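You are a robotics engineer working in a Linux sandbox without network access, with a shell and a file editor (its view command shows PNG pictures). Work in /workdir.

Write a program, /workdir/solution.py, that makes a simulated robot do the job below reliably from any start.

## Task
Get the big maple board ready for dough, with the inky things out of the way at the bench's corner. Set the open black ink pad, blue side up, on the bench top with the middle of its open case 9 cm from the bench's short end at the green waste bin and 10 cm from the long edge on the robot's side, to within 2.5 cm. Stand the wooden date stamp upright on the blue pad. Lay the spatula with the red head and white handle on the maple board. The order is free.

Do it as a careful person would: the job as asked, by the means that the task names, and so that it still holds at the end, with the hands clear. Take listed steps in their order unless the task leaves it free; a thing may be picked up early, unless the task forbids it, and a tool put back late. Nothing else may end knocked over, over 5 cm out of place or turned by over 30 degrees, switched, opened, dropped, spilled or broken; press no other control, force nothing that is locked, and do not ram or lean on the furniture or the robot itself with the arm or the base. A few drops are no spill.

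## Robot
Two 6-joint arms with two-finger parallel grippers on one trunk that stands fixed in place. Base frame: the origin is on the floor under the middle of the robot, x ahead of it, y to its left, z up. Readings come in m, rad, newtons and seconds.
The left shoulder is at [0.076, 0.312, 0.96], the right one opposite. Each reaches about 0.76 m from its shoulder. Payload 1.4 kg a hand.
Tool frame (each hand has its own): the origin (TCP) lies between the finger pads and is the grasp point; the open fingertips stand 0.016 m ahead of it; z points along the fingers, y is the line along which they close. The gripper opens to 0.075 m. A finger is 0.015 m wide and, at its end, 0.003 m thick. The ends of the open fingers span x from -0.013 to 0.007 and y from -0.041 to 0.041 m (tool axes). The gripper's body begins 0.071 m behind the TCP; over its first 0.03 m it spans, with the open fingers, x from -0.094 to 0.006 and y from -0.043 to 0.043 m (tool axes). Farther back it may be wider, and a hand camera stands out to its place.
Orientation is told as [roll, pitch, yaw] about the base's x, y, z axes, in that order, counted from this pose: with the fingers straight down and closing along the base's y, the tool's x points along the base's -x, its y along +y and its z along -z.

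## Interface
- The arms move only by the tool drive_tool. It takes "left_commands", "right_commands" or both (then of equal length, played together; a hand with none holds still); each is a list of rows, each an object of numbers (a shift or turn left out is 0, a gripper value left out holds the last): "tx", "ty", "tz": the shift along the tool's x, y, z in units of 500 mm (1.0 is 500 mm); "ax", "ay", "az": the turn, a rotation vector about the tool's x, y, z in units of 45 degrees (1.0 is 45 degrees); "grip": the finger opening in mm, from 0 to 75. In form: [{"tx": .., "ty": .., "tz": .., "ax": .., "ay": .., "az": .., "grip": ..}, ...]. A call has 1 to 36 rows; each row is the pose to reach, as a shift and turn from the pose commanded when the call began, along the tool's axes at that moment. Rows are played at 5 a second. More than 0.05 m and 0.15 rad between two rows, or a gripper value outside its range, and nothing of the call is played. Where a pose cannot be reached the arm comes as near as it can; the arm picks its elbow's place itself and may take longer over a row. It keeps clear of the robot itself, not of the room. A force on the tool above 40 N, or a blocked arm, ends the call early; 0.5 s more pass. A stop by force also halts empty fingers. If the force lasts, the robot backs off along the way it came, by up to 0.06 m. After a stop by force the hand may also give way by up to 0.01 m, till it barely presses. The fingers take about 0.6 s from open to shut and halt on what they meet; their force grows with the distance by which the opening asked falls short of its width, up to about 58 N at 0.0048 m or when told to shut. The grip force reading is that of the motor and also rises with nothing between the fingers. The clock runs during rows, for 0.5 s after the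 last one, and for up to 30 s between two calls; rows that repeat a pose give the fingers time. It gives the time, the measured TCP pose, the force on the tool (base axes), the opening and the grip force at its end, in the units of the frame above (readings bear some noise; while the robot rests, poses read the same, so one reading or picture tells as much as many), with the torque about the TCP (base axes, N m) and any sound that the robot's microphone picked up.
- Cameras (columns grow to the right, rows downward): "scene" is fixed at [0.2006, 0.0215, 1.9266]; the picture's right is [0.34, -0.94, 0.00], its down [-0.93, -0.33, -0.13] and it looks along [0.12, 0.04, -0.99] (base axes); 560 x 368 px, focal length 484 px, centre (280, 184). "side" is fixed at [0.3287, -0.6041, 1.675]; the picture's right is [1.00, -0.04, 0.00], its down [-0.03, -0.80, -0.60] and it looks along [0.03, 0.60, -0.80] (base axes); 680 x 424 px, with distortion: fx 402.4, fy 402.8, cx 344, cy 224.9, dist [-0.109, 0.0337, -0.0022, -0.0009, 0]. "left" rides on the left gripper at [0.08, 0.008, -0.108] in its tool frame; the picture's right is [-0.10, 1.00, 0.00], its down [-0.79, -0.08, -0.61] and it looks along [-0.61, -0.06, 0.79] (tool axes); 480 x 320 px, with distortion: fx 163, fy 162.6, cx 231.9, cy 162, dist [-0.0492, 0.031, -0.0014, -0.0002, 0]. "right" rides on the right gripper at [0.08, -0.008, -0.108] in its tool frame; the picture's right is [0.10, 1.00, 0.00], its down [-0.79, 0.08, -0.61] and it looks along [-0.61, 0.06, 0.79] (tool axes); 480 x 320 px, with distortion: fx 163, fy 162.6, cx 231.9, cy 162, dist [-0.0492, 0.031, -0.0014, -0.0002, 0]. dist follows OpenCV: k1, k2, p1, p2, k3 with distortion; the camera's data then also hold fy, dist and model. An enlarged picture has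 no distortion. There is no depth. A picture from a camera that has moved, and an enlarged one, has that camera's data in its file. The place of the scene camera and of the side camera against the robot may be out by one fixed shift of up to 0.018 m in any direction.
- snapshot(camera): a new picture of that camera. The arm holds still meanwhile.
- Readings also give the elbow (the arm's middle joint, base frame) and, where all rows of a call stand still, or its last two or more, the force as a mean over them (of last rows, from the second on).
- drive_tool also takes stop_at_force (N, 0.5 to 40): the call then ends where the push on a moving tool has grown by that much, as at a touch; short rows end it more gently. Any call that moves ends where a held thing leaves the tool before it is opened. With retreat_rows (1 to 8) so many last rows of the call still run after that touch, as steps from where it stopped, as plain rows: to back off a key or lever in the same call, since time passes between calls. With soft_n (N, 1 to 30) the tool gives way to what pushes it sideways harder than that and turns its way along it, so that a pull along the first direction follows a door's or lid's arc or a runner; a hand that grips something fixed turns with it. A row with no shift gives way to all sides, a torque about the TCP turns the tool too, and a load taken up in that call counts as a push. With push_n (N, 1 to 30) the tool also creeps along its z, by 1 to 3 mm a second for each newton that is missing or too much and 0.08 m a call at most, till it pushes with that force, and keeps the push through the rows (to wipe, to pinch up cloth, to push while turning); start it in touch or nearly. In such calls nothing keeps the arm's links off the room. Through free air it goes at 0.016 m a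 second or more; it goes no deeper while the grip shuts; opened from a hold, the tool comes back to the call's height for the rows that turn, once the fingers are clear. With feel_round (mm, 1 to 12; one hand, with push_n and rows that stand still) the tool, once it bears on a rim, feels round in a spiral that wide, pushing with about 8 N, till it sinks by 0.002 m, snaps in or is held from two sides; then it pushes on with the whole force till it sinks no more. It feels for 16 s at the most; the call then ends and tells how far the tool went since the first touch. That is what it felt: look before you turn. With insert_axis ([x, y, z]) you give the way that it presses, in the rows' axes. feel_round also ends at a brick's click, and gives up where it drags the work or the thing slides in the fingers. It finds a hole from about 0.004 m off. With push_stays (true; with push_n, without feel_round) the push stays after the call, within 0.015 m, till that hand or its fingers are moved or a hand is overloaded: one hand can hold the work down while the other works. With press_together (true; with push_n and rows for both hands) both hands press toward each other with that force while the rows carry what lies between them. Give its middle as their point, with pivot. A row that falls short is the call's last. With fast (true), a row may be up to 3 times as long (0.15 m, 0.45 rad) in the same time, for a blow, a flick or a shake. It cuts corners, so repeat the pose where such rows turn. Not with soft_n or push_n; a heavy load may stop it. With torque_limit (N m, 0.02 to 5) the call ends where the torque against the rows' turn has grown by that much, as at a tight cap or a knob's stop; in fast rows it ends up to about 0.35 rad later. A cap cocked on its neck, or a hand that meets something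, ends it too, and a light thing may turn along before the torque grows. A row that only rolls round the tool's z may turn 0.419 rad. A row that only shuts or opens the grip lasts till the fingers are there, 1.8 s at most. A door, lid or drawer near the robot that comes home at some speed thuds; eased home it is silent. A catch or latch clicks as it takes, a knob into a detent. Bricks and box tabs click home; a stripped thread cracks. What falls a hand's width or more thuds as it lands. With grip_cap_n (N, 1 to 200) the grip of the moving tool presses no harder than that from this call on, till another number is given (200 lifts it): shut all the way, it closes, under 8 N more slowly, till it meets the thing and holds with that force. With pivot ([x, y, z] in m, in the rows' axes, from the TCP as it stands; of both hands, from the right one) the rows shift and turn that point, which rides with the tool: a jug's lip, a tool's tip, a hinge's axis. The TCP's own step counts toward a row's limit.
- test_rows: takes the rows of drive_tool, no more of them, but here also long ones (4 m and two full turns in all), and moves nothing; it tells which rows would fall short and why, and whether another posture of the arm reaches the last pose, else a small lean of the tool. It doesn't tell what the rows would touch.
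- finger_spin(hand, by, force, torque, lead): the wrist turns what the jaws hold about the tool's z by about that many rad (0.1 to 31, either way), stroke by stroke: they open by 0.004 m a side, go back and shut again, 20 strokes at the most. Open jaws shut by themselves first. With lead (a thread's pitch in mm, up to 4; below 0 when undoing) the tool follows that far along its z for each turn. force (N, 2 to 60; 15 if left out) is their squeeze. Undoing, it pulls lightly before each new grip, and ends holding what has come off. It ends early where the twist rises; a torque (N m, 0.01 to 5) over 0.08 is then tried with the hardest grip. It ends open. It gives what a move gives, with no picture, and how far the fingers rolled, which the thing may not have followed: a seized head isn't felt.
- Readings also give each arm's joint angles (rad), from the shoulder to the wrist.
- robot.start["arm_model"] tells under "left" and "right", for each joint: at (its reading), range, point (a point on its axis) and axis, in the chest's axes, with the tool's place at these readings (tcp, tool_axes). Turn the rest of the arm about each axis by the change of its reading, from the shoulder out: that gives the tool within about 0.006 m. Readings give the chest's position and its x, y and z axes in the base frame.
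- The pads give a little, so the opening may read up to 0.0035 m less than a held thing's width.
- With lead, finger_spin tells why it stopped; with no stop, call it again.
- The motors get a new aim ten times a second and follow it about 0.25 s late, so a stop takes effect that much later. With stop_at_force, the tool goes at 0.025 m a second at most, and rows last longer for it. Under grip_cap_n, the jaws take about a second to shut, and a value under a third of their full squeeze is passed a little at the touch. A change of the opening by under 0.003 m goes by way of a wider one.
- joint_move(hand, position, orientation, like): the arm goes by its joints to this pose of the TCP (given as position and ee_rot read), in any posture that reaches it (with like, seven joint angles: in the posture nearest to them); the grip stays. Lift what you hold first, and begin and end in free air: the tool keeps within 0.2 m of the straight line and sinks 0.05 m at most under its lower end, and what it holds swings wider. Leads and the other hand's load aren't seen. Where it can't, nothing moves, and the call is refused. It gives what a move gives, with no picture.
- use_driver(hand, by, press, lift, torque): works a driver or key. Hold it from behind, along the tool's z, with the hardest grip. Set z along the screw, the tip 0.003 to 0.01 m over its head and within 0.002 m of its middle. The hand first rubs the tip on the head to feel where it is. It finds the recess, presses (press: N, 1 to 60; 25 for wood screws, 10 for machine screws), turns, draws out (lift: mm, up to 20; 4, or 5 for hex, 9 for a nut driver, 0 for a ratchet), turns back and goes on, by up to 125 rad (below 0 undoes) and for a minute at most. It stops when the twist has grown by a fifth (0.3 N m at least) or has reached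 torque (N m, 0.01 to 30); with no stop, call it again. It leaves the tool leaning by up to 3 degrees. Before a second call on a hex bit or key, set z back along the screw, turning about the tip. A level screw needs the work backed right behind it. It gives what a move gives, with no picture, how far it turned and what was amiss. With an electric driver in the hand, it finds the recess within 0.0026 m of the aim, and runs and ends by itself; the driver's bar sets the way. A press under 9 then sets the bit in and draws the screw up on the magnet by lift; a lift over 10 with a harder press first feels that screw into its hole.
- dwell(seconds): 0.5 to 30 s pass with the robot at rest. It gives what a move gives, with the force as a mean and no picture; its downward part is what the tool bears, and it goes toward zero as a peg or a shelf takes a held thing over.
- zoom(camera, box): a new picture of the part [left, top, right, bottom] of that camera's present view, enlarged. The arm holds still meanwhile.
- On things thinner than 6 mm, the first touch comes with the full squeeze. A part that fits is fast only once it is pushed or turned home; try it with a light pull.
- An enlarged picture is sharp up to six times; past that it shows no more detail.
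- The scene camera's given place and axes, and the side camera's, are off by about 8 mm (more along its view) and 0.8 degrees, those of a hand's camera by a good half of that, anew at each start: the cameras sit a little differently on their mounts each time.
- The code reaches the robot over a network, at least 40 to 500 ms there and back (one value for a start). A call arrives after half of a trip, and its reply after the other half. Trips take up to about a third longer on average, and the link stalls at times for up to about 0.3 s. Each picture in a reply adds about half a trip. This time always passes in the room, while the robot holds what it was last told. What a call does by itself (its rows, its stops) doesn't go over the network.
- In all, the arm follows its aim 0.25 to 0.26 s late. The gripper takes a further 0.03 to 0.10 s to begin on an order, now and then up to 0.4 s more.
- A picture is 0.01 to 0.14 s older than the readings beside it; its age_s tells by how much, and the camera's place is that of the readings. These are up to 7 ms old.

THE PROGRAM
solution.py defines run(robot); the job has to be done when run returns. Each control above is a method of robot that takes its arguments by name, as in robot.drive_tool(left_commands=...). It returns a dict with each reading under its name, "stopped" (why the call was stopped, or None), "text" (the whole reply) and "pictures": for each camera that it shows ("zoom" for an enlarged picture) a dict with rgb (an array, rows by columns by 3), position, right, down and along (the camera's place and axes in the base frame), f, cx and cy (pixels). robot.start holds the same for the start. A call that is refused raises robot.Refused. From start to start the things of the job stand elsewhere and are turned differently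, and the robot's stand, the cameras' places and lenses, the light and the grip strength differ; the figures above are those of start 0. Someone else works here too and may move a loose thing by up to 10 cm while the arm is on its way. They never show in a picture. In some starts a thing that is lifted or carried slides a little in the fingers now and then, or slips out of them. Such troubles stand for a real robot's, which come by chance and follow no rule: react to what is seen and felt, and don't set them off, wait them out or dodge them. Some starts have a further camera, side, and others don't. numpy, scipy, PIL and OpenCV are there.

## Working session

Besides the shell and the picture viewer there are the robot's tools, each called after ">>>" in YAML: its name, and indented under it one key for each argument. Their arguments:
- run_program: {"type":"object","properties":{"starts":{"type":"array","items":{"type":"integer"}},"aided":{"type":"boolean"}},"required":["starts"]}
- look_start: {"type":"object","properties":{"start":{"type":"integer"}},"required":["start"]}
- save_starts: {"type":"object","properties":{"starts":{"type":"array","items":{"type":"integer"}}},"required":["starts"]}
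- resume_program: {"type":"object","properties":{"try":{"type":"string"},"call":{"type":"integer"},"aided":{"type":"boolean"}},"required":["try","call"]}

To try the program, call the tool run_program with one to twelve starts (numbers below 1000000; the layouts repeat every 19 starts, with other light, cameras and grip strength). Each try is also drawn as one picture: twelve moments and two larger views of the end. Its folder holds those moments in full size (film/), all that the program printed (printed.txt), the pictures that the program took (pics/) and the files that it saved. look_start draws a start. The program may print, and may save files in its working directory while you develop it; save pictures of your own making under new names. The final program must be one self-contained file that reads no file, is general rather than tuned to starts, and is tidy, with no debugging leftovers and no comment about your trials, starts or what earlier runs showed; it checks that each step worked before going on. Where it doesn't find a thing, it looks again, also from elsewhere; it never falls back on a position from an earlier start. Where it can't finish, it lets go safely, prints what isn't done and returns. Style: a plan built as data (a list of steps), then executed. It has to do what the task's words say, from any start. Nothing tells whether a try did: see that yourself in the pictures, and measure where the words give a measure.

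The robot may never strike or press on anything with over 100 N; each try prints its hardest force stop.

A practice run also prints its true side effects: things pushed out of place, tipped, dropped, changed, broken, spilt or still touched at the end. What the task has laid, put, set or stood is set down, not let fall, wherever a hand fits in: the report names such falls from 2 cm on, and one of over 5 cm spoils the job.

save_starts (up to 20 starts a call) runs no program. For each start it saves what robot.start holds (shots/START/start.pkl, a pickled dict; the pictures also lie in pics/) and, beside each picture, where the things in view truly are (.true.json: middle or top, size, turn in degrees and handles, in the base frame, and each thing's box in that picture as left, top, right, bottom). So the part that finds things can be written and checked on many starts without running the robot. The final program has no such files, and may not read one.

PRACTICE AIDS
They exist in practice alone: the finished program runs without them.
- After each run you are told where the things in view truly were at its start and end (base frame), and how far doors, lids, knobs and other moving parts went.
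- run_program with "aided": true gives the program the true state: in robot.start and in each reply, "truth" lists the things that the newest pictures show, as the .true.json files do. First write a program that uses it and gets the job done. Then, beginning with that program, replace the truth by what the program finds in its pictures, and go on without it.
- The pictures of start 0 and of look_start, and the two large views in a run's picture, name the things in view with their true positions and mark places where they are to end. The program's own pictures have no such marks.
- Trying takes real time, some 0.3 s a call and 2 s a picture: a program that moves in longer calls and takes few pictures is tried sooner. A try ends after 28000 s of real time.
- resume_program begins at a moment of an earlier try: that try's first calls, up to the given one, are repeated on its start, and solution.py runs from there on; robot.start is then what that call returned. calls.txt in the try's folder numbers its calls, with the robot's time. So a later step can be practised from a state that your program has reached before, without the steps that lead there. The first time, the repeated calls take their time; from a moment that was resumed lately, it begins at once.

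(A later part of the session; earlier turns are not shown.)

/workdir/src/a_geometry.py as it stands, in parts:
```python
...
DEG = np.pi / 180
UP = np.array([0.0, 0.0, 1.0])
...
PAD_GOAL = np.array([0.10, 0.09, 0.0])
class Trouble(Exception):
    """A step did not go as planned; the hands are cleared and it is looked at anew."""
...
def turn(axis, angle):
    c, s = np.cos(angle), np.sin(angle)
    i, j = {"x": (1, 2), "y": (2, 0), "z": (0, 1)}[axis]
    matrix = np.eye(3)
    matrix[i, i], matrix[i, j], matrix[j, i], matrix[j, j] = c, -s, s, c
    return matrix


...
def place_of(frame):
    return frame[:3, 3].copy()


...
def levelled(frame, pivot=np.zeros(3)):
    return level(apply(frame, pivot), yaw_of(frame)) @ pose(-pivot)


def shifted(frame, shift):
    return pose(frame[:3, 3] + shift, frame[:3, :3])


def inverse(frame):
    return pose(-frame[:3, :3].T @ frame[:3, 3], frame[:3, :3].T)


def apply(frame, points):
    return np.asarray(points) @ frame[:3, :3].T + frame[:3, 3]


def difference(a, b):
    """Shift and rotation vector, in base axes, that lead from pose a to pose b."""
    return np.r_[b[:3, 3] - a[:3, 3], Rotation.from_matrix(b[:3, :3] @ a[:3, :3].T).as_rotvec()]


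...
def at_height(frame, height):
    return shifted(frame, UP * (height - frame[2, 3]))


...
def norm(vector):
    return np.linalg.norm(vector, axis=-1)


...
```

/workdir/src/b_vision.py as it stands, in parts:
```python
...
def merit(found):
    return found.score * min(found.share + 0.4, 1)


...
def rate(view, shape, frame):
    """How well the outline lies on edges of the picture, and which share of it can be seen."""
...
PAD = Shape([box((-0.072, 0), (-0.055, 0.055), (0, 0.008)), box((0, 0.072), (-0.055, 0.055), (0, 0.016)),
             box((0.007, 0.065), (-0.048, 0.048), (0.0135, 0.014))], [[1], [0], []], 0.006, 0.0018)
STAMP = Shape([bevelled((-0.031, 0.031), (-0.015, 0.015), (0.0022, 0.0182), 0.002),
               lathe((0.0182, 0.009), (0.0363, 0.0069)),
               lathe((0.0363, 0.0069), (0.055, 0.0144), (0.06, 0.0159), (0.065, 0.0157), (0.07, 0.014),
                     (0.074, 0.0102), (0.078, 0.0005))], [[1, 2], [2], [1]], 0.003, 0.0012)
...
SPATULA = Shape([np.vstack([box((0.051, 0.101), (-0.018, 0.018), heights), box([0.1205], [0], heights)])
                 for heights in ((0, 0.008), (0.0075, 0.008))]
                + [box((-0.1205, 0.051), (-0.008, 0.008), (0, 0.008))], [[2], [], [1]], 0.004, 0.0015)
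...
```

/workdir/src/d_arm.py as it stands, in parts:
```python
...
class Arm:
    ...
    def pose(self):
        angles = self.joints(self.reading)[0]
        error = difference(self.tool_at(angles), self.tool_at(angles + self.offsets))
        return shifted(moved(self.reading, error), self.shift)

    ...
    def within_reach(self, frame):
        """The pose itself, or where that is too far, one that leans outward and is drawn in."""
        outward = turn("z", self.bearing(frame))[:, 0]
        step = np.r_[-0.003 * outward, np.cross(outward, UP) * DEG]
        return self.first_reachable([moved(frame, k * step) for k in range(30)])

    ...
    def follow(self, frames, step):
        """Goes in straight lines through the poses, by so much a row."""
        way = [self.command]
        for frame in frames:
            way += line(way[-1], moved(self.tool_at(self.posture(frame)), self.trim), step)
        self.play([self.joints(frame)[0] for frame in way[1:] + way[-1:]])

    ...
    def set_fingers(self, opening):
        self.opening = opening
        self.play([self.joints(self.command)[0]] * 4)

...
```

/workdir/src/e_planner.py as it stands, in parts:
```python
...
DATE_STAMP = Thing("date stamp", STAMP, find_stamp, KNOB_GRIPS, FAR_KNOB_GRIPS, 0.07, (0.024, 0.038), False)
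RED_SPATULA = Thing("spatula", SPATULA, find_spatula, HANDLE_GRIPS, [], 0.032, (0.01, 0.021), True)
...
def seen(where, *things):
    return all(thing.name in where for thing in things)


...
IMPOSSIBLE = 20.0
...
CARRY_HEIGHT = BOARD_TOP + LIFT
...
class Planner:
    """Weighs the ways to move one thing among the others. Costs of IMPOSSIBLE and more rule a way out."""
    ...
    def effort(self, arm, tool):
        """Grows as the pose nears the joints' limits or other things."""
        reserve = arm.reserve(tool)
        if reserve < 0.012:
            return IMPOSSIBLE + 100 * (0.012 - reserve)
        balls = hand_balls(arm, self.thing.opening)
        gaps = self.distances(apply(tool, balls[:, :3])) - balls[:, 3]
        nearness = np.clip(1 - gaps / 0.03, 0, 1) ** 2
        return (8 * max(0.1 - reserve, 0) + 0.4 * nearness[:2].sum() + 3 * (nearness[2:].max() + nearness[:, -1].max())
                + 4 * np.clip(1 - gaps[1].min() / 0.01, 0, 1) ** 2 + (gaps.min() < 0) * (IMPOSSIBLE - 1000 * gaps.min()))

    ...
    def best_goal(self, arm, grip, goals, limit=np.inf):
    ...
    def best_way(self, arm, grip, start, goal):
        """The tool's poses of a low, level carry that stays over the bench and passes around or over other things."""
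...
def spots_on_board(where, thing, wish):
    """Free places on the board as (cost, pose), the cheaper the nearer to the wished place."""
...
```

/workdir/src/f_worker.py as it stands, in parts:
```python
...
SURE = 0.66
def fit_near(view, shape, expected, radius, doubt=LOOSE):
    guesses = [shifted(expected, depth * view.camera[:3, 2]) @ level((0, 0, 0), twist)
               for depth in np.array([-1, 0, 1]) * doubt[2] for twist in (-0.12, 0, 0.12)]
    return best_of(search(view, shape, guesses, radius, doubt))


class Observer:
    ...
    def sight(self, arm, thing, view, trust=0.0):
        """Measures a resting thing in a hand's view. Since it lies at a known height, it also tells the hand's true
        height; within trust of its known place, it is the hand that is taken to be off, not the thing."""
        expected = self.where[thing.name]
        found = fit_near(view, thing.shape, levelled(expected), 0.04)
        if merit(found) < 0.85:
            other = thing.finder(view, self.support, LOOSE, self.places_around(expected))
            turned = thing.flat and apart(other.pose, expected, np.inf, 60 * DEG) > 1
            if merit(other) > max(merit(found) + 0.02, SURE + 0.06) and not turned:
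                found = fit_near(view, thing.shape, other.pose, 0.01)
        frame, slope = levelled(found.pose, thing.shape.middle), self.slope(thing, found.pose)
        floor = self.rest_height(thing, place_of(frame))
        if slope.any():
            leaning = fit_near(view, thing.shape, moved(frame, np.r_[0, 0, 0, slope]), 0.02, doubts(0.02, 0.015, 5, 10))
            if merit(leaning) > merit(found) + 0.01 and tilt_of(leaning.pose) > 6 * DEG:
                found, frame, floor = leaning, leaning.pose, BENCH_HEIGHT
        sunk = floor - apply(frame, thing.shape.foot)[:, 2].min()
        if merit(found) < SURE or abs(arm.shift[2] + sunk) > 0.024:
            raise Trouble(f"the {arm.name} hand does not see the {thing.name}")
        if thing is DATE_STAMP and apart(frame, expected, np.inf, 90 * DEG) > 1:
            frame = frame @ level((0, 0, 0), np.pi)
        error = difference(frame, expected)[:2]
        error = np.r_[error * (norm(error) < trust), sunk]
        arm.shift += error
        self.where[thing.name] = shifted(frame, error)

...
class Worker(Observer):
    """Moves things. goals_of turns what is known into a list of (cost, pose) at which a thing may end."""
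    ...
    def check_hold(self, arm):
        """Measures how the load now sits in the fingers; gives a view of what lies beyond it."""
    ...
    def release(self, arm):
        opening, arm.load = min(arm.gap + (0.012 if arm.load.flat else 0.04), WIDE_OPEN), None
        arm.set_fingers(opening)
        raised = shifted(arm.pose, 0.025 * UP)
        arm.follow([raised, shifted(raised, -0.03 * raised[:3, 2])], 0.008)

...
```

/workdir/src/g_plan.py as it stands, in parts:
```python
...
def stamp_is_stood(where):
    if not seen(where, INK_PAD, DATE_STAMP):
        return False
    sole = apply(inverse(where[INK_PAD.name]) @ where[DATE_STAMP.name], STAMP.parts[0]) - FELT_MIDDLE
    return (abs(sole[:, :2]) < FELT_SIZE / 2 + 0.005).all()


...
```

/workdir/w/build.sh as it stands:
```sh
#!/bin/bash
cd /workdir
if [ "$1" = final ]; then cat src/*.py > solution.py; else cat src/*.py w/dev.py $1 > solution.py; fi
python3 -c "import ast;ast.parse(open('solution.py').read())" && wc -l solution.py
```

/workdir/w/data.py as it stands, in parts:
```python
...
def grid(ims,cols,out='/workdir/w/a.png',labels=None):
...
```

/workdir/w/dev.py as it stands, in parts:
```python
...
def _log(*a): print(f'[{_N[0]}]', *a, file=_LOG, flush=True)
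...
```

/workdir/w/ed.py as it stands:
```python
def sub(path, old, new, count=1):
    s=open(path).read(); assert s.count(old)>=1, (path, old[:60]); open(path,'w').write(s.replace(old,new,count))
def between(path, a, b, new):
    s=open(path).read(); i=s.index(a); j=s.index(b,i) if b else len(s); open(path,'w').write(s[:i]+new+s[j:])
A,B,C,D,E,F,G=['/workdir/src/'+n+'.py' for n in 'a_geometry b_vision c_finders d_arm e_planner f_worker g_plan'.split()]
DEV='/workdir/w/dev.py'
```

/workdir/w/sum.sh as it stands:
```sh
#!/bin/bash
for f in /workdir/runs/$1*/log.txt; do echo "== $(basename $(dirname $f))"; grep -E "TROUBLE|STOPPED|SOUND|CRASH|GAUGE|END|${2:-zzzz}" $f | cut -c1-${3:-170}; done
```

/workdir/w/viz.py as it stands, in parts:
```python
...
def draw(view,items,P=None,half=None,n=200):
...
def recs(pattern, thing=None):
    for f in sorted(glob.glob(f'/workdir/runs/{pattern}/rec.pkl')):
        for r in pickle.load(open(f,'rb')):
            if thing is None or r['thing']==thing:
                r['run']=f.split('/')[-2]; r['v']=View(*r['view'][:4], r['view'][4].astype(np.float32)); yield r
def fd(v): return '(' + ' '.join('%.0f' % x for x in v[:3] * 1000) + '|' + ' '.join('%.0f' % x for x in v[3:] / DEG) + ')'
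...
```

>>> run_program:
  starts: [120,133,134,135,136,137,138,139,140,141,142,143]
  aided: true

```text
start 120: the program ran to its end; ended at 277 s after 193 calls; force stops 0; side effects: none; picture: runs/021_start120/film.png
truly, at the start (base frame, m): ink pad middle [0.487, 0.088, 0.918], turned 90.0 degrees; maple bench middle [0.719, 1.12, 0.44], turned 90.0 degrees; date stamp middle [0.648, 0.125, 0.949], turned -93.0 degrees; ink pad top [0.523, 0.088, 0.924], turned 90.0 degrees; red spatula middle [0.367, 0.133, 0.884], turned -89.0 degrees; maple board top [0.534, 0.229, 0.91], turned 90.0 degrees; maple board middle [0.554, 0.199, 0.895], turned 90.0 degrees; proofing basket middle [0.563, 0.6, 0.913], turned 80.0 degrees; proofing basket middle [0.563, 0.6, 0.932], turned 80.0 degrees; proofing basket middle [0.563, 0.6, 0.952], turned 80.0 degrees; proofing basket middle [0.563, 0.601, 0.971], turned 80.0 degrees; small white loaf middle [0.742, -0.048, 0.924]
truly, at the end (base frame, m): ink pad middle [0.437, -0.156, 0.888], turned 90.0 degrees; maple bench middle [0.719, 1.12, 0.44], turned 90.0 degrees; date stamp middle [0.472, -0.156, 0.933], turned -89.0 degrees; ink pad top [0.473, -0.156, 0.894], turned 90.0 degrees; red spatula middle [0.496, 0.252, 0.914], turned -89.0 degrees; maple board top [0.534, 0.229, 0.91], turned 90.0 degrees
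Trouble: the ink pad is no longer in the hand
Trouble: the ink pad is no longer in the hand
All done.

start 133: the program ran to its end; ended at 254 s after 164 calls; force stops 0; side effects: none; picture: runs/021_start133/film.png
truly, at the start (base frame, m): ink pad middle [0.534, -0.049, 0.918], turned 90.0 degrees; maple bench middle [0.669, 1.07, 0.44], turned 90.0 degrees; date stamp middle [0.502, 0.067, 0.949], turned 21.0 degrees; ink pad top [0.57, -0.049, 0.924], turned 90.0 degrees; red spatula middle [0.32, 0.097, 0.884], turned -90.0 degrees; maple board top [0.484, 0.179, 0.91], turned 90.0 degrees; proofing basket middle [0.513, 0.551, 0.971], turned 80.0 degrees; proofing basket middle [0.513, 0.55, 0.952], turned 80.0 degrees; proofing basket middle [0.513, 0.55, 0.932], turned 80.0 degrees; proofing basket middle [0.513, 0.55, 0.913], turned 80.0 degrees; measuring jug middle [0.4, 0.84, 0.952], turned 110.0 degrees; maple board middle [0.504, 0.149, 0.895], turned 90.0 degrees; small white loaf middle [0.692, -0.098, 0.924]
truly, at the end (base frame, m): ink pad middle [0.387, -0.209, 0.888], turned 90.0 degrees; maple bench middle [0.669, 1.07, 0.44], turned 90.0 degrees; date stamp middle [0.422, -0.206, 0.933], turned -87.0 degrees; ink pad top [0.423, -0.209, 0.894], turned 90.0 degrees; red spatula middle [0.473, 0.207, 0.914], turned -89.0 degrees; maple board top [0.484, 0.179, 0.91], turned 90.0 degrees
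All done.

start 134: the program ran to its end; ended at 206 s after 149 calls; force stops 0; side effects: none; picture: runs/021_start134/film.png
truly, at the start (base frame, m): ink pad middle [0.57, 0.006, 0.918], turned 90.0 degrees; maple bench middle [0.719, 1.12, 0.44], turned 90.0 degrees; date stamp middle [0.637, 0.117, 0.949], turned -30.0 degrees; ink pad top [0.606, 0.006, 0.924], turned 90.0 degrees; red spatula middle [0.37, 0.147, 0.884], turned -90.0 degrees; maple board top [0.534, 0.229, 0.91], turned 90.0 degrees; maple board middle [0.554, 0.199, 0.895], turned 90.0 degrees; proofing basket middle [0.563, 0.6, 0.913], turned 80.0 degrees; proofing basket middle [0.563, 0.6, 0.932], turned 80.0 degrees; proofing basket middle [0.563, 0.6, 0.952], turned 80.0 degrees; proofing basket middle [0.563, 0.601, 0.971], turned 80.0 degrees; small white loaf middle [0.742, -0.048, 0.924]
truly, at the end (base frame, m): ink pad middle [0.44, -0.157, 0.888], turned 91.0 degrees; maple bench middle [0.719, 1.12, 0.44], turned 90.0 degrees; date stamp middle [0.472, -0.155, 0.933], turned -88.0 degrees; ink pad top [0.476, -0.156, 0.894], turned 91.0 degrees; red spatula middle [0.492, 0.255, 0.914], turned -90.0 degrees; maple board top [0.534, 0.229, 0.91], turned 90.0 degrees
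All done.

start 135: the program ran to its end; ended at 232 s after 160 calls; force stops 0; side effects: none; picture: runs/021_start135/film.png
truly, at the start (base frame, m): ink pad middle [0.499, -0.021, 0.918], turned 90.0 degrees; maple bench middle [0.719, 1.02, 0.44], turned 90.0 degrees; date stamp middle [0.646, -0.037, 0.949], turned -69.0 degrees; ink pad top [0.535, -0.021, 0.924], turned 90.0 degrees; red spatula middle [0.37, 0.047, 0.884], turned -90.0 degrees; maple board top [0.534, 0.129, 0.91], turned 90.0 degrees; maple board middle [0.554, 0.099, 0.895], turned 90.0 degrees; proofing basket middle [0.563, 0.5, 0.913], turned 80.0 degrees; proofing basket middle [0.563, 0.5, 0.932], turned 80.0 degrees; proofing basket middle [0.563, 0.5, 0.952], turned 80.0 degrees; proofing basket middle [0.563, 0.501, 0.971], turned 80.0 degrees
truly, at the end (base frame, m): ink pad middle [0.435, -0.256, 0.888], turned 90.0 degrees; maple bench middle [0.719, 1.02, 0.44], turned 90.0 degrees; date stamp middle [0.473, -0.258, 0.933], turned -89.0 degrees; ink pad top [0.471, -0.256, 0.894], turned 90.0 degrees; red spatula middle [0.494, 0.153, 0.914], turned -90.0 degrees; maple board top [0.534, 0.129, 0.91], turned 90.0 degrees
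All done.

start 136: the program ran to its end; ended at 234 s after 161 calls; force stops 0; side effects: none; picture: runs/021_start136/film.png
truly, at the start (base frame, m): ink pad middle [0.457, 0.019, 0.918], turned 90.0 degrees; maple bench middle [0.669, 1.02, 0.44], turned 90.0 degrees; date stamp middle [0.596, -0.006, 0.949], turned 24.0 degrees; ink pad top [0.493, 0.019, 0.924], turned 90.0 degrees; red spatula middle [0.305, 0.161, 0.884], turned -91.0 degrees; maple board top [0.484, 0.129, 0.91], turned 90.0 degrees; proofing basket middle [0.513, 0.501, 0.971], turned 80.0 degrees; proofing basket middle [0.513, 0.5, 0.952], turned 80.0 degrees; proofing basket middle [0.513, 0.5, 0.932], turned 80.0 degrees; proofing basket middle [0.513, 0.5, 0.913], turned 80.0 degrees; measuring jug middle [0.4, 0.79, 0.952], turned 110.0 degrees; small white loaf middle [0.692, -0.148, 0.924]
truly, at the end (base frame, m): ink pad middle [0.385, -0.256, 0.888], turned 92.0 degrees; maple bench middle [0.669, 1.02, 0.44], turned 90.0 degrees; date stamp middle [0.419, -0.251, 0.933], turned 91.0 degrees; ink pad top [0.421, -0.254, 0.894], turned 92.0 degrees; red spatula middle [0.445, 0.155, 0.914], turned -91.0 degrees; maple board top [0.484, 0.129, 0.91], turned 90.0 degrees
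All done.

start 137: the program ran to its end; ended at 242 s after 149 calls; force stops 0; side effects: none; picture: runs/021_start137/film.png
truly, at the start (base frame, m): ink pad middle [0.478, 0.052, 0.918], turned 90.0 degrees; maple bench middle [0.719, 1.07, 0.44], turned 90.0 degrees; date stamp middle [0.654, 0.041, 0.949], turned 142.0 degrees; ink pad top [0.514, 0.052, 0.924], turned 90.0 degrees; red spatula middle [0.37, 0.097, 0.884], turned -90.0 degrees; maple board top [0.534, 0.179, 0.91], turned 90.0 degrees; maple board middle [0.554, 0.149, 0.895], turned 90.0 degrees; proofing basket middle [0.563, 0.55, 0.913], turned 80.0 degrees; proofing basket middle [0.563, 0.55, 0.932], turned 80.0 degrees; proofing basket middle [0.563, 0.55, 0.952], turned 80.0 degrees; proofing basket middle [0.563, 0.551, 0.971], turned 80.0 degrees
truly, at the end (base frame, m): ink pad middle [0.438, -0.211, 0.888], turned 91.0 degrees; maple bench middle [0.719, 1.07, 0.44], turned 90.0 degrees; date stamp middle [0.473, -0.209, 0.933], turned 94.0 degrees; ink pad top [0.474, -0.21, 0.894], turned 91.0 degrees; red spatula middle [0.495, 0.197, 0.914], turned -90.0 degrees; maple board top [0.534, 0.179, 0.91], turned 90.0 degrees
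All done.

start 138: the program ran to its end; ended at 230 s after 156 calls; force stops 0; side effects: none; picture: runs/021_start138/film.png
truly, at the start (base frame, m): ink pad middle [0.527, 0.034, 0.918], turned 90.0 degrees; maple bench middle [0.719, 1.02, 0.44], turned 90.0 degrees; date stamp middle [0.517, -0.087, 0.949], turned 118.0 degrees; ink pad top [0.563, 0.034, 0.924], turned 90.0 degrees; red spatula middle [0.37, 0.047, 0.884], turned -90.0 degrees; maple board top [0.534, 0.129, 0.91], turned 90.0 degrees; maple board middle [0.554, 0.099, 0.895], turned 90.0 degrees; proofing basket middle [0.563, 0.5, 0.913], turned 80.0 degrees; proofing basket middle [0.563, 0.5, 0.932], turned 80.0 degrees; proofing basket middle [0.563, 0.5, 0.952], turned 80.0 degrees; proofing basket middle [0.563, 0.501, 0.971], turned 80.0 degrees
truly, at the end (base frame, m): ink pad middle [0.442, -0.26, 0.888], turned 91.0 degrees; maple bench middle [0.719, 1.02, 0.44], turned 90.0 degrees; date stamp middle [0.479, -0.262, 0.933], turned 90.0 degrees; ink pad top [0.478, -0.259, 0.894], turned 91.0 degrees; red spatula middle [0.497, 0.146, 0.914], turned -90.0 degrees; maple board top [0.534, 0.129, 0.91], turned 90.0 degrees
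All done.

start 139: the program ran to its end; ended at 288 s after 209 calls; force stops 0; side effects: none; picture: runs/021_start139/film.png
truly, at the start (base frame, m): ink pad middle [0.487, 0.088, 0.918], turned 90.0 degrees; maple bench middle [0.719, 1.12, 0.44], turned 90.0 degrees; date stamp middle [0.648, 0.125, 0.949], turned -93.0 degrees; ink pad top [0.523, 0.088, 0.924], turned 90.0 degrees; red spatula middle [0.367, 0.133, 0.884], turned -89.0 degrees; maple board top [0.534, 0.229, 0.91], turned 90.0 degrees; maple board middle [0.554, 0.199, 0.895], turned 90.0 degrees; proofing basket middle [0.563, 0.6, 0.913], turned 80.0 degrees; proofing basket middle [0.563, 0.6, 0.932], turned 80.0 degrees; proofing basket middle [0.563, 0.6, 0.952], turned 80.0 degrees; proofing basket middle [0.563, 0.601, 0.971], turned 80.0 degrees; small white loaf middle [0.742, -0.048, 0.924]
truly, at the end (base frame, m): ink pad middle [0.44, -0.157, 0.888], turned 92.0 degrees; maple bench middle [0.719, 1.12, 0.44], turned 90.0 degrees; date stamp middle [0.473, -0.16, 0.933], turned -89.0 degrees; ink pad top [0.476, -0.156, 0.894], turned 92.0 degrees; red spatula middle [0.494, 0.258, 0.914], turned -89.0 degrees; maple board top [0.534, 0.229, 0.91], turned 90.0 degrees
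Trouble: the left hand does not see the ink pad
All done.

start 140: the program ran to its end; ended at 412 s after 240 calls; force stops 0; side effects: none; picture: runs/021_start140/film.png
truly, at the start (base frame, m): ink pad middle [0.645, -0.126, 0.918], turned 90.0 degrees; maple bench middle [0.819, 0.97, 0.44], turned 90.0 degrees; date stamp middle [0.745, -0.018, 0.949], turned -102.0 degrees; ink pad top [0.681, -0.126, 0.924], turned 90.0 degrees; red spatula middle [0.461, 0.267, 0.884], turned 89.0 degrees; maple board top [0.634, 0.079, 0.91], turned 90.0 degrees; proofing basket middle [0.663, 0.45, 0.913], turned 80.0 degrees; proofing basket middle [0.663, 0.45, 0.932], turned 80.0 degrees; proofing basket middle [0.663, 0.45, 0.952], turned 80.0 degrees; proofing basket middle [0.663, 0.451, 0.971], turned 80.0 degrees; maple board middle [0.654, 0.049, 0.895], turned 90.0 degrees
truly, at the end (base frame, m): ink pad middle [0.542, -0.305, 0.888], turned 91.0 degrees; maple bench middle [0.819, 0.97, 0.44], turned 90.0 degrees; date stamp middle [0.577, -0.308, 0.933], turned -88.0 degrees; ink pad top [0.578, -0.305, 0.894], turned 91.0 degrees; red spatula middle [0.567, 0.147, 0.914], turned 89.0 degrees; maple board top [0.634, 0.079, 0.91], turned 90.0 degrees
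Trouble: the right arm stopped: stopped in row 1 (right hand): the held thing left the tool; the commanded pose is now the measured one
Trouble: the ink pad is no longer in the hand
All done.

start 141: the program ran to its end; ended at 379 s after 249 calls; force stops 0; side effects: none; picture: runs/021_start141/film.png
truly, at the start (base frame, m): ink pad middle [0.531, 0.027, 0.918], turned 90.0 degrees; maple bench middle [0.769, 1.12, 0.44], turned 90.0 degrees; date stamp middle [0.693, 0.151, 0.949], turned -142.0 degrees; ink pad top [0.567, 0.027, 0.924], turned 90.0 degrees; red spatula middle [0.42, 0.147, 0.884], turned -90.0 degrees; maple board top [0.584, 0.229, 0.91], turned 90.0 degrees; maple board middle [0.604, 0.199, 0.895], turned 90.0 degrees; proofing basket middle [0.613, 0.6, 0.913], turned 80.0 degrees; proofing basket middle [0.613, 0.6, 0.932], turned 80.0 degrees; proofing basket middle [0.613, 0.6, 0.952], turned 80.0 degrees; proofing basket middle [0.613, 0.601, 0.971], turned 80.0 degrees
truly, at the end (base frame, m): ink pad middle [0.494, -0.157, 0.888], turned 88.0 degrees; maple bench middle [0.769, 1.12, 0.44], turned 90.0 degrees; date stamp middle [0.53, -0.157, 0.933], turned -93.0 degrees; ink pad top [0.53, -0.158, 0.894], turned 88.0 degrees; red spatula middle [0.539, 0.204, 0.914], turned -76.0 degrees; maple board top [0.584, 0.229, 0.91], turned 90.0 degrees
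Trouble: the right arm stopped: stopped in row 1 (right hand): the held thing left the tool; the commanded pose is now the measured one
Trouble: the ink pad is no longer in the hand
Trouble: the left hand does not see the spatula
All done.

start 142: the program ran to its end; ended at 284 s after 194 calls; force stops 0; side effects: none; picture: runs/021_start142/film.png
truly, at the start (base frame, m): ink pad middle [0.502, -0.084, 0.918], turned 90.0 degrees; maple bench middle [0.719, 0.97, 0.44], turned 90.0 degrees; date stamp middle [0.643, -0.087, 0.949], turned 82.0 degrees; ink pad top [0.538, -0.084, 0.924], turned 90.0 degrees; red spatula middle [0.366, 0.297, 0.884], turned 86.0 degrees; maple board top [0.534, 0.079, 0.91], turned 90.0 degrees; proofing basket middle [0.563, 0.45, 0.913], turned 80.0 degrees; proofing basket middle [0.563, 0.45, 0.932], turned 80.0 degrees; proofing basket middle [0.563, 0.45, 0.952], turned 80.0 degrees; proofing basket middle [0.563, 0.451, 0.971], turned 80.0 degrees; maple board middle [0.554, 0.049, 0.895], turned 90.0 degrees
truly, at the end (base frame, m): ink pad middle [0.439, -0.308, 0.888], turned 90.0 degrees; maple bench middle [0.719, 0.97, 0.44], turned 90.0 degrees; date stamp middle [0.477, -0.308, 0.933], turned 91.0 degrees; ink pad top [0.475, -0.308, 0.894], turned 90.0 degrees; red spatula middle [0.524, 0.169, 0.914], turned 72.0 degrees; maple board top [0.534, 0.079, 0.91], turned 90.0 degrees
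Trouble: the right arm stopped: stopped in row 11 (right hand): the held thing left the tool; the commanded pose is now the measured one
Trouble: the date stamp is no longer in the hand
All done.

start 143: the program ran to its end; ended at 242 s after 168 calls; force stops 0; side effects: none; picture: runs/021_start143/film.png
truly, at the start (base frame, m): ink pad middle [0.484, 0.035, 0.918], turned 90.0 degrees; maple bench middle [0.719, 1.07, 0.44], turned 90.0 degrees; date stamp middle [0.628, 0.056, 0.949], turned -109.0 degrees; ink pad top [0.52, 0.035, 0.924], turned 90.0 degrees; red spatula middle [0.366, 0.17, 0.884], turned -85.0 degrees; maple board top [0.534, 0.179, 0.91], turned 90.0 degrees; maple board middle [0.554, 0.149, 0.895], turned 90.0 degrees; proofing basket middle [0.563, 0.55, 0.913], turned 80.0 degrees; proofing basket middle [0.563, 0.55, 0.932], turned 80.0 degrees; proofing basket middle [0.563, 0.55, 0.952], turned 80.0 degrees; proofing basket middle [0.563, 0.551, 0.971], turned 80.0 degrees
truly, at the end (base frame, m): ink pad middle [0.443, -0.212, 0.888], turned 89.0 degrees; maple bench middle [0.719, 1.07, 0.44], turned 90.0 degrees; date stamp middle [0.472, -0.211, 0.933], turned -91.0 degrees; ink pad top [0.479, -0.213, 0.894], turned 89.0 degrees; red spatula middle [0.495, 0.205, 0.914], turned -86.0 degrees; maple board top [0.534, 0.179, 0.91], turned 90.0 degrees
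All done.
```

```bash
cd /workdir && cp -r src bak/src_021 && w/sum.sh 021 zzzz 150 | grep -v "GAUGE"; for s in 139 141 142; do echo == $s; grep -B7 -A4 TROUBLE runs/021_start$s/log.txt | grep -v "  play" | cut -c1-230; done
```

```text
== 021_start120
[46] TROUBLE in check_hold the ink pad is no longer in the hand
[46] TROUBLE in check_hold the ink pad is no longer in the hand
[193] END t None pad [-1.  4.  0.] yaw 0 stamp [-1.  0.  0.] yaw 1 tilt 0 spatula [-58.  53.   0.]
== 021_start133
[164] END t None pad [-1.  1.  0.] yaw 0 stamp [-1.  3.  0.] yaw 3 tilt 0 spatula [-31.  58.   0.]
== 021_start134
[149] END t None pad [2. 3. 0.] yaw 1 stamp [-4.  1.  0.] yaw 1 tilt 0 spatula [-62.  56.   0.]
== 021_start135
[160] END t None pad [-3.  4.  0.] yaw 0 stamp [ 2. -2.  0.] yaw 1 tilt 0 spatula [-60.  54.   0.]
== 021_start136
[161] END t None pad [-3.  4.  0.] yaw 2 stamp [-2.  4.  0.] yaw -1 tilt 0 spatula [-59.  56.   0.]
== 021_start137
[149] END t None pad [ 0. -1.  0.] yaw 1 stamp [-1.  1.  0.] yaw 3 tilt 0 spatula [-59.  48.   0.]
== 021_start138
[156] END t None pad [4. 0. 0.] yaw 1 stamp [ 1. -3.  0.] yaw -1 tilt 0 spatula [-57.  47.   0.]
== 021_start139
[96] TROUBLE in sight the left hand does not see the ink pad
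[209] END t None pad [2. 3. 0.] yaw 2 stamp [-3. -4.  0.] yaw -1 tilt 0 spatula [-60.  59.   0.]
== 021_start140
[39] STOPPED stopped in row 1 (right hand): the held thing left the tool; the commanded pose is now the measured one
[39] TROUBLE in play the right arm stopped: stopped in row 1 (right hand): the held thing left the tool; the commanded pose is now the measured one
[39] TROUBLE in check_hold the ink pad is no longer in the hand
[240] END t None pad [4. 5. 0.] yaw 1 stamp [-1. -4.  0.] yaw 1 tilt 0 spatula [-87.  98.   0.]
== 021_start141
[38] STOPPED stopped in row 1 (right hand): the held thing left the tool; the commanded pose is now the measured one
[38] TROUBLE in play the right arm stopped: stopped in row 1 (right hand): the held thing left the tool; the commanded pose is now the measured one
[38] TROUBLE in check_hold the ink pad is no longer in the hand
[196] TROUBLE in sight the left hand does not see the spatula
[249] END t None pad [6. 3. 0.] yaw -2 stamp [-0.  1.  0.] yaw -1 tilt 0 spatula [-65.   5.   0.]
== 021_start142
[95] STOPPED stopped in row 11 (right hand): the held thing left the tool; the commanded pose is now the measured one
[95] TROUBLE in play the right arm stopped: stopped in row 11 (right hand): the held thing left the tool; the commanded pose is now the measured one
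[95] TROUBLE in check_hold the date stamp is no longer in the hand
[194] END t None pad [1. 2. 0.] yaw 0 stamp [2. 0. 0.] yaw 1 tilt 0 spatula [-30. 120.   0.]
== 021_start143
[168] END t None pad [ 5. -2.  0.] yaw -1 stamp [-7.  2.  0.] yaw 0 tilt 0 spatula [-59.  56.   0.]
== 139
[91] hold date stamp 0.88/0.84 change (0 -0 -0 | -0.3 0.4 -0.2) tilt 0.3 err (4 1 6 | -0.4 0.2 179.3) TRUE [0.482, -0.158, 0.971] yaw -88.0 tilt 0 z [0.932, 1.01]
[91] sight ink pad 0.91/0.40 err (15 -5 0 | 0.0 0.0 0.2) corr (10 8 -8 | 2.4 -1.0 1.0) TRUE [0.44, -0.157, 0.888] yaw 92.0 tilt 0 z [0.88, 0.896]
[96] hold date stamp 0.88/0.84 change (-0 0 0 | 0.1 -0.0 0.1) tilt 0.9 err (5 1 8 | -0.9 -1.0 179.7) TRUE [0.487, -0.162, 0.954] yaw -87.0 tilt 1 z [0.915, 0.994]
[96] TROUBLE in sight the left hand does not see the ink pad
[98] hold date stamp 0.87/0.84 change (-0 -0 0 | -0.0 0.0 0.2) tilt 0.9 err (5 0 8 | -1.1 -1.0 180.0) TRUE [0.487, -0.162, 0.954] yaw -87.0 tilt 1 z [0.915, 0.994]
[101] hold date stamp 0.88/0.84 change (-0 0 -0 | -0.0 0.3 -0.2) tilt 0.6 err (8 -0 4 | 0.8 0.6 179.8) TRUE [0.487, 0.049, 0.967] yaw -92.0 tilt 1 z [0.928, 1.007]
== 141
[35] touched True (2 1 2 | 0.3 -0.3 0.3)
[38] STOPPED stopped in row 1 (right hand): the held thing left the tool; the commanded pose is now the measured one
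[38] TROUBLE in play the right arm stopped: stopped in row 1 (right hand): the held thing left the tool; the commanded pose is now the measured one
[38] TROUBLE in check_hold the ink pad is no longer in the hand
--
[189] spot spatula scene 0.87/1.00 err (-33 7 -0 | 0.0 0.0 -1.0) TRUE [0.42, 0.147, 0.884] yaw -90.0 tilt 0 z [0.88, 0.888]
[189] choose spatula left 4.9 [0.388 0.17  0.895] h-91 l36 r-0 > [0.531 0.268 0.925] h-46 l36 r0 
[192] sight spatula 0.87/1.00 err (-33 7 0 | 0.0 0.0 0.1) corr (-36 19 9 | -8.5 -0.4 -4.0) TRUE [0.42, 0.147, 0.884] yaw -90.0 tilt 0 z [0.88, 0.888]
[192] choose spatula left 4.8 [0.387 0.17  0.895] h-90 l36 r0 > [0.531 0.268 0.925] h-45 l36 r0 
[196] TROUBLE in sight the left hand does not see the spatula
[199] spot ink pad scene 0.94/1.00 err (-35 9 -0 | 0.0 -0.0 -0.2) TRUE [0.494, -0.157, 0.888] yaw 88.0 tilt 0 z [0.88, 0.896]
[200] spot date stamp scene 0.92/1.00 err (-34 10 0 | 0.0 -0.0 179.6) TRUE [0.53, -0.157, 0.933] yaw -93.0 tilt 0 z [0.894, 0.972]
== 142
[88] choose date stamp right 0.4 [ 0.669 -0.105  0.972] h23 l56 r0 > [ 0.496 -0.336  0.956] h30 l56 r-0 
[94] hold date stamp 0.81/0.82 change (1 -1 -0 | 0.3 -0.1 -0.7) tilt 0.8 err (26 -18 0 | 0.2 -0.8 0.3) TRUE [0.644, -0.088, 0.974] yaw 82.0 tilt 0 z [0.935, 1.013]
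[95] STOPPED stopped in row 11 (right hand): the held thing left the tool; the commanded pose is now the measured one
[95] TROUBLE in play the right arm stopped: stopped in row 11 (right hand): the held thing left the tool; the commanded pose is now the measured one
[95] TROUBLE in check_hold the date stamp is no longer in the hand
[99] spot ink pad scene 0.92/1.00 err (26 -28 0 | -0.0 -0.0 -0.0) TRUE [0.434, -0.308, 0.888] yaw 90.0 tilt 0 z [0.88, 0.896]
```

```bash
cd /workdir && grep -E "^\[(100|101|10[2-9])\] (spot|choose)" runs/021_start142/log.txt | cut -c1-200; grep -E "^\[(19[6-9]|20[0-9])\] (spot spat|choose|sight)" runs/021_start141/log.txt | cut -c1-220;  grep -E "sight ink|choose date" runs/021_start139/log.txt | tail -14 | cut -c1-140; cat > w/t.py <<'E'
from viz import *
ims=[]
for run,n,sh in (('021_start139',91,PAD),('021_start139',96,PAD),('021_start141',196,SPATULA)):
  for r in recs(run):
    if r['n']==n and r['kind']=='sight':
        f=fit_near(r['v'],sh,levelled(r['expected']),.04); print(f[1:],fd(difference(r['expected'],f.pose)), rate(r['v'],sh,r['expected'])[1:])
        ims.append(draw(r['v'],[(sh,f.pose)]))
grid(ims,3)
E
python3 w/t.py
```

```text
[100] spot date stamp scene 0.87/1.00 err (29 -18 1 | 0.0 0.0 -0.4) TRUE [0.599, -0.134, 0.949] yaw 99.0 tilt 0 z [0.91, 0.988]
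[100] spot spatula scene 0.89/1.00 err (20 -9 0 | -0.0 -0.0 0.4) TRUE [0.366, 0.297, 0.884] yaw 86.0 tilt 0 z [0.88, 0.888]
[100] choose date stamp right 0.2 [ 0.628 -0.152  0.973] h9 l44 r0 > [ 0.496 -0.336  0.956] h-0 l44 r-0 
[103] choose date stamp right 0.2 [ 0.628 -0.152  0.972] h8 l44 r0 > [ 0.496 -0.336  0.956] h-0 l44 r-0 
[106] choose date stamp right 0.2 [ 0.627 -0.153  0.972] h9 l44 r0 > [ 0.496 -0.336  0.956] h-0 l44 r-0 
[200] spot spatula scene 0.86/1.00 err (-32 6 -0 | 0.0 0.0 -1.3) TRUE [0.431, 0.202, 0.884] yaw -90.0 tilt 0 z [0.88, 0.888]
[200] choose spatula left 6.7 [0.398 0.223 0.896] h-91 l31 r6 > [0.507 0.22  0.926] h-76 l31 r6 
[203] sight spatula 0.88/1.00 err (-32 6 0 | 0.0 0.0 0.0) corr (-36 18 9 | -8.9 -0.4 -4.2) TRUE [0.431, 0.202, 0.884] yaw -90.0 tilt 0 z [0.88, 0.888]
[203] choose spatula left 6.8 [0.397 0.223 0.896] h-90 l31 r6 > [0.507 0.22  0.926] h-75 l31 r6 
[207] sight spatula 0.88/0.90 err (-31 3 0 | 0.0 0.0 -0.4) corr (-35 8 7 | -8.9 -0.4 -4.3) TRUE [0.431, 0.202, 0.884] yaw -90.0 tilt 0 z [0.88, 0.888]
[207] choose spatula left 6.8 [0.398 0.22  0.896] h-90 l31 r6 > [0.507 0.22  0.926] h-75 l31 r6 
[32] sight ink pad 0.93/0.90 err (10 -3 0 | 0.0 0.0 -0.1) corr (2 2 2 | -1.2 -0.8 2.3) TRUE [0.487, 0.088, 0.918] yaw 90.0 tilt 0 z [0.91, 0
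[66] sight ink pad 0.95/0.74 err (4 2 0 | 0.0 0.0 -0.4) corr (1 -1 4 | -1.1 -0.8 3.1) TRUE [0.44, -0.157, 0.888] yaw 92.0 tilt 0 z [0.88, 0.
[71] choose date stamp left 0.5 [0.651 0.125 0.972] h-12 l60 r0 > [ 0.481 -0.156  0.956] h-8 l60 r0 
[74] choose date stamp left 0.6 [0.651 0.125 0.972] h-16 l60 r0 > [ 0.481 -0.156  0.956] h-8 l60 r0 
[78] choose date stamp left 0.6 [0.654 0.126 0.972] h-13 l60 r0 > [ 0.481 -0.156  0.956] h-8 l60 r0 
[83] choose date stamp left 0.7 [0.654 0.123 0.972] h-13 l60 r0 > [ 0.481 -0.156  0.956] h-8 l60 r0 
[91] sight ink pad 0.91/0.40 err (15 -5 0 | 0.0 0.0 0.2) corr (10 8 -8 | 2.4 -1.0 1.0) TRUE [0.44, -0.157, 0.888] yaw 92.0 tilt 0 z [0.88, 0
[121] choose date stamp right 0.1 [0.493 0.047 0.971] h38 l40 r-0 > [ 0.48  -0.156  0.956] h42 l40 r-0 
[124] choose date stamp right 0.3 [0.493 0.047 0.972] h40 l44 r0 > [ 0.48  -0.156  0.956] h42 l44 r-0 
[127] choose date stamp right 0.2 [0.497 0.049 0.972] h37 l44 r0 > [ 0.48  -0.156  0.956] h42 l44 r-0 
[133] choose date stamp right 0.2 [0.495 0.05  0.972] h37 l44 r0 > [ 0.48  -0.156  0.956] h42 l44 r-0 
[136] choose date stamp right 0.2 [0.495 0.05  0.972] h38 l44 r0 > [ 0.48  -0.156  0.956] h42 l44 r-0 
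[144] sight ink pad 0.91/0.54 err (-3 -2 0 | 0.0 0.0 -0.4) corr (-3 -1 1 | -1.0 -1.2 3.0) TRUE [0.44, -0.157, 0.888] yaw 92.0 tilt 0 z [0.88
[148] sight ink pad 0.87/0.54 err (-1 -3 0 | 0.0 0.0 -4.0) corr (-3 -1 1 | -0.9 -1.0 3.1) TRUE [0.44, -0.157, 0.888] yaw 92.0 tilt 0 z [0.88
(0.9131208610103541, 0.4028776978417266) (10 -5 0|0 0 0) (0.6092039328771858, 0.32857142857142857)
(0.8201497255209018, 0.39285714285714285) (1 3 4|-0 0 -2) (0.7896112644785868, 0.45714285714285713)
(0.6530544781951673, 0.639344262295082) (14 21 -11|0 0 -0) (0.2799018719290557, 0.8956043956043956)
```

View /workdir/w/a.png

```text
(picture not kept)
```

```bash
cd /workdir && cat > w/t.py <<'E'
import re,glob,numpy as np
rows=[]
for f in sorted(glob.glob('runs/0[12]*/log.txt')):
    if f[5:8] not in ('016','018','019','021'): continue
    for l in open(f):
        m=re.match(r'\[(\d+)\] (sight|hold|spot) ([a-z ]+?) (\d\.\d\d)/(\d\.\d\d)',l)
        if m: s,h=float(m[4]),float(m[5]); rows.append((m[2]+' '+m[3],s if m[2]=='hold' else s*min(h+.4,1),s,h,f[5:-8],m[1]))
for k in sorted({r[0] for r in rows}):
    R=sorted([r for r in rows if r[0]==k],key=lambda r:r[1])
    print(k,len(R),np.percentile([r[1] for r in R],[1,5,25,50]).round(2),[('%.2f/%.2f'%r[2:4],r[4][:3]+r[4][9:],r[5]) for r in R[:4]])
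E
python3 w/t.py
```

```text
hold date stamp 216 [0.74 0.78 0.83 0.85] [('0.66/0.82', '0167', '80'), ('0.73/0.84', '018104', '102'), ('0.74/0.83', '021136', '98'), ('0.75/0.86', '01647', '75')]
hold ink pad 190 [0.84 0.9  0.92 0.94] [('0.80/0.90', '018101', '59'), ('0.81/0.88', '018101', '56'), ('0.84/0.76', '018101', '53'), ('0.85/0.77', '018101', '69')]
hold spatula 176 [0.76 0.79 0.84 0.87] [('0.75/0.59', '0188', '190'), ('0.75/0.56', '019114', '209'), ('0.76/0.60', '0168', '165'), ('0.76/0.59', '0168', '181')]
sight date stamp 249 [0.73 0.76 0.81 0.83] [('0.67/0.77', '0168', '61'), ('0.67/1.00', '0168', '68'), ('0.73/1.00', '01614', '109'), ('0.74/1.00', '01616', '64')]
sight ink pad 380 [0.73 0.77 0.91 0.93] [('0.82/0.43', '01615', '101'), ('0.91/0.38', '018109', '95'), ('0.89/0.41', '0167', '122'), ('0.91/0.40', '021139', '91')]
sight spatula 185 [0.75 0.8  0.85 0.87] [('0.72/1.00', '018101', '129'), ('0.74/1.00', '0168', '147'), ('0.75/1.00', '01643', '99'), ('0.76/1.00', '018106', '128')]
spot date stamp scene 226 [0.41 0.45 0.85 0.88] [('0.38/1.00', '019113', '136'), ('0.41/1.00', '019111', '130'), ('0.41/1.00', '019111', '176'), ('0.41/1.00', '019111', '194')]
spot date stamp side 13 [0.29 0.29 0.29 0.33] [('0.29/1.00', '019111', '196'), ('0.29/1.00', '019111', '250'), ('0.29/1.00', '019113', '138'), ('0.29/1.00', '019113', '184')]
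spot ink pad scene 226 [0.77 0.83 0.91 0.93] [('0.74/1.00', '019116', '53'), ('0.75/1.00', '019116', '70'), ('0.76/1.00', '019115', '140'), ('0.81/1.00', '019112', '146')]
spot spatula scene 226 [0.71 0.75 0.82 0.86] [('0.69/1.00', '018106', '125'), ('0.70/1.00', '018106', '20'), ('0.70/1.00', '018106', '71'), ('0.74/1.00', '019111', '194')]
```

```bash
cd /workdir && python3 - <<'E'
import sys; sys.path.insert(0,'w')
from ed import *
sub(F,'''        if merit(found) < SURE or abs(arm.shift[2] + sunk) > 0.024:''','''        # The farther from where it was expected, the clearer the thing has to be seen.
        needed = SURE + np.interp(norm(place_of(frame) - place_of(expected)), (0.01, 0.025), (-0.04, 0.03))
        if merit(found) < needed or abs(arm.shift[2] + sunk) > 0.024:''')
sub(E,'''        return (8 * max(0.1 - reserve, 0) + 0.4 * nearness[:2].sum() + 3 * (nearness[2:].max() + nearness[:, -1].max())
                + 4 * np.clip(1 - gaps[1].min() / 0.01, 0, 1) ** 2 + (gaps.min() < 0) * (IMPOSSIBLE - 1000 * gaps.min()))''',
'''        clash = (gaps.min() < 0) * (IMPOSSIBLE - 1000 * gaps.min())
        return (8 * max(0.1 - reserve, 0) + 0.4 * nearness[:2].sum() + 3 * (nearness[2:].max() + nearness[:, -1].max())
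                + 4 * np.clip(1 - gaps[1].min() / 0.01, 0, 1) ** 2 + clash)''')
E
cat > w/x4.py <<'E'


# ---- test: topples the stamp once; sets the pad 3 cm off at first so that the stamp has to come off again; lift-over way
_done = set(); _carry = Worker.carry
def _drop_carry(self, arm, goals_of):
    if arm.load is not DATE_STAMP or 'topple' in _done: return _carry(self, arm, goals_of)
    _done.add('topple'); rng = np.random.default_rng(int(abs(arm.reading[0, 3]) * 1e6))
    self.check_hold(arm); planner = Planner(self.where, arm.load)
    spots = spots_on_board(self.where, DATE_STAMP, apply(self.where['board'], [-.03, -.13, 0])); sign = rng.choice([-1, 1])
    goal = planner.best_goal(arm, arm.grip, [(c + 3 * (s != sign), F @ pose(axes=turn('x', s * 42 * DEG))) for c, F in spots for s in (-1, 1)]).goal
    arm.follow(planner.best_way(arm, arm.grip, levelled(arm.pose @ inverse(arm.grip)), goal), 0.014)
    arm.set_fingers(0.07); _log('DROPPED', arm.load.name); self.release(arm)
    raise Trouble('test drop')
Worker.carry = _drop_carry
PAD_GOAL[0] += .03
_sv = Worker.survey
def _survey(self):
    _sv(self)
    if stamp_is_stood(self.where) and 'off' not in _done: _done.add('off'); PAD_GOAL[0] -= .03; _log('DROPPED goal back')
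Worker.survey = _survey
_bw = Planner.best_way
def _way(self, arm, grip, start, goal):
    if self.thing is not RED_SPATULA: return _bw(self, arm, grip, start, goal)
    start, goal = at_height(start, CARRY_HEIGHT), at_height(goal, CARRY_HEIGHT)
    return [start @ grip, *[arm.within_reach(shifted(frame, STAMP.high[2] * UP) @ grip) for frame in (start, goal)], goal @ grip]
Planner.best_way = _way
E
w/build.sh w/x4.py
```

```text
1503 solution.py
```

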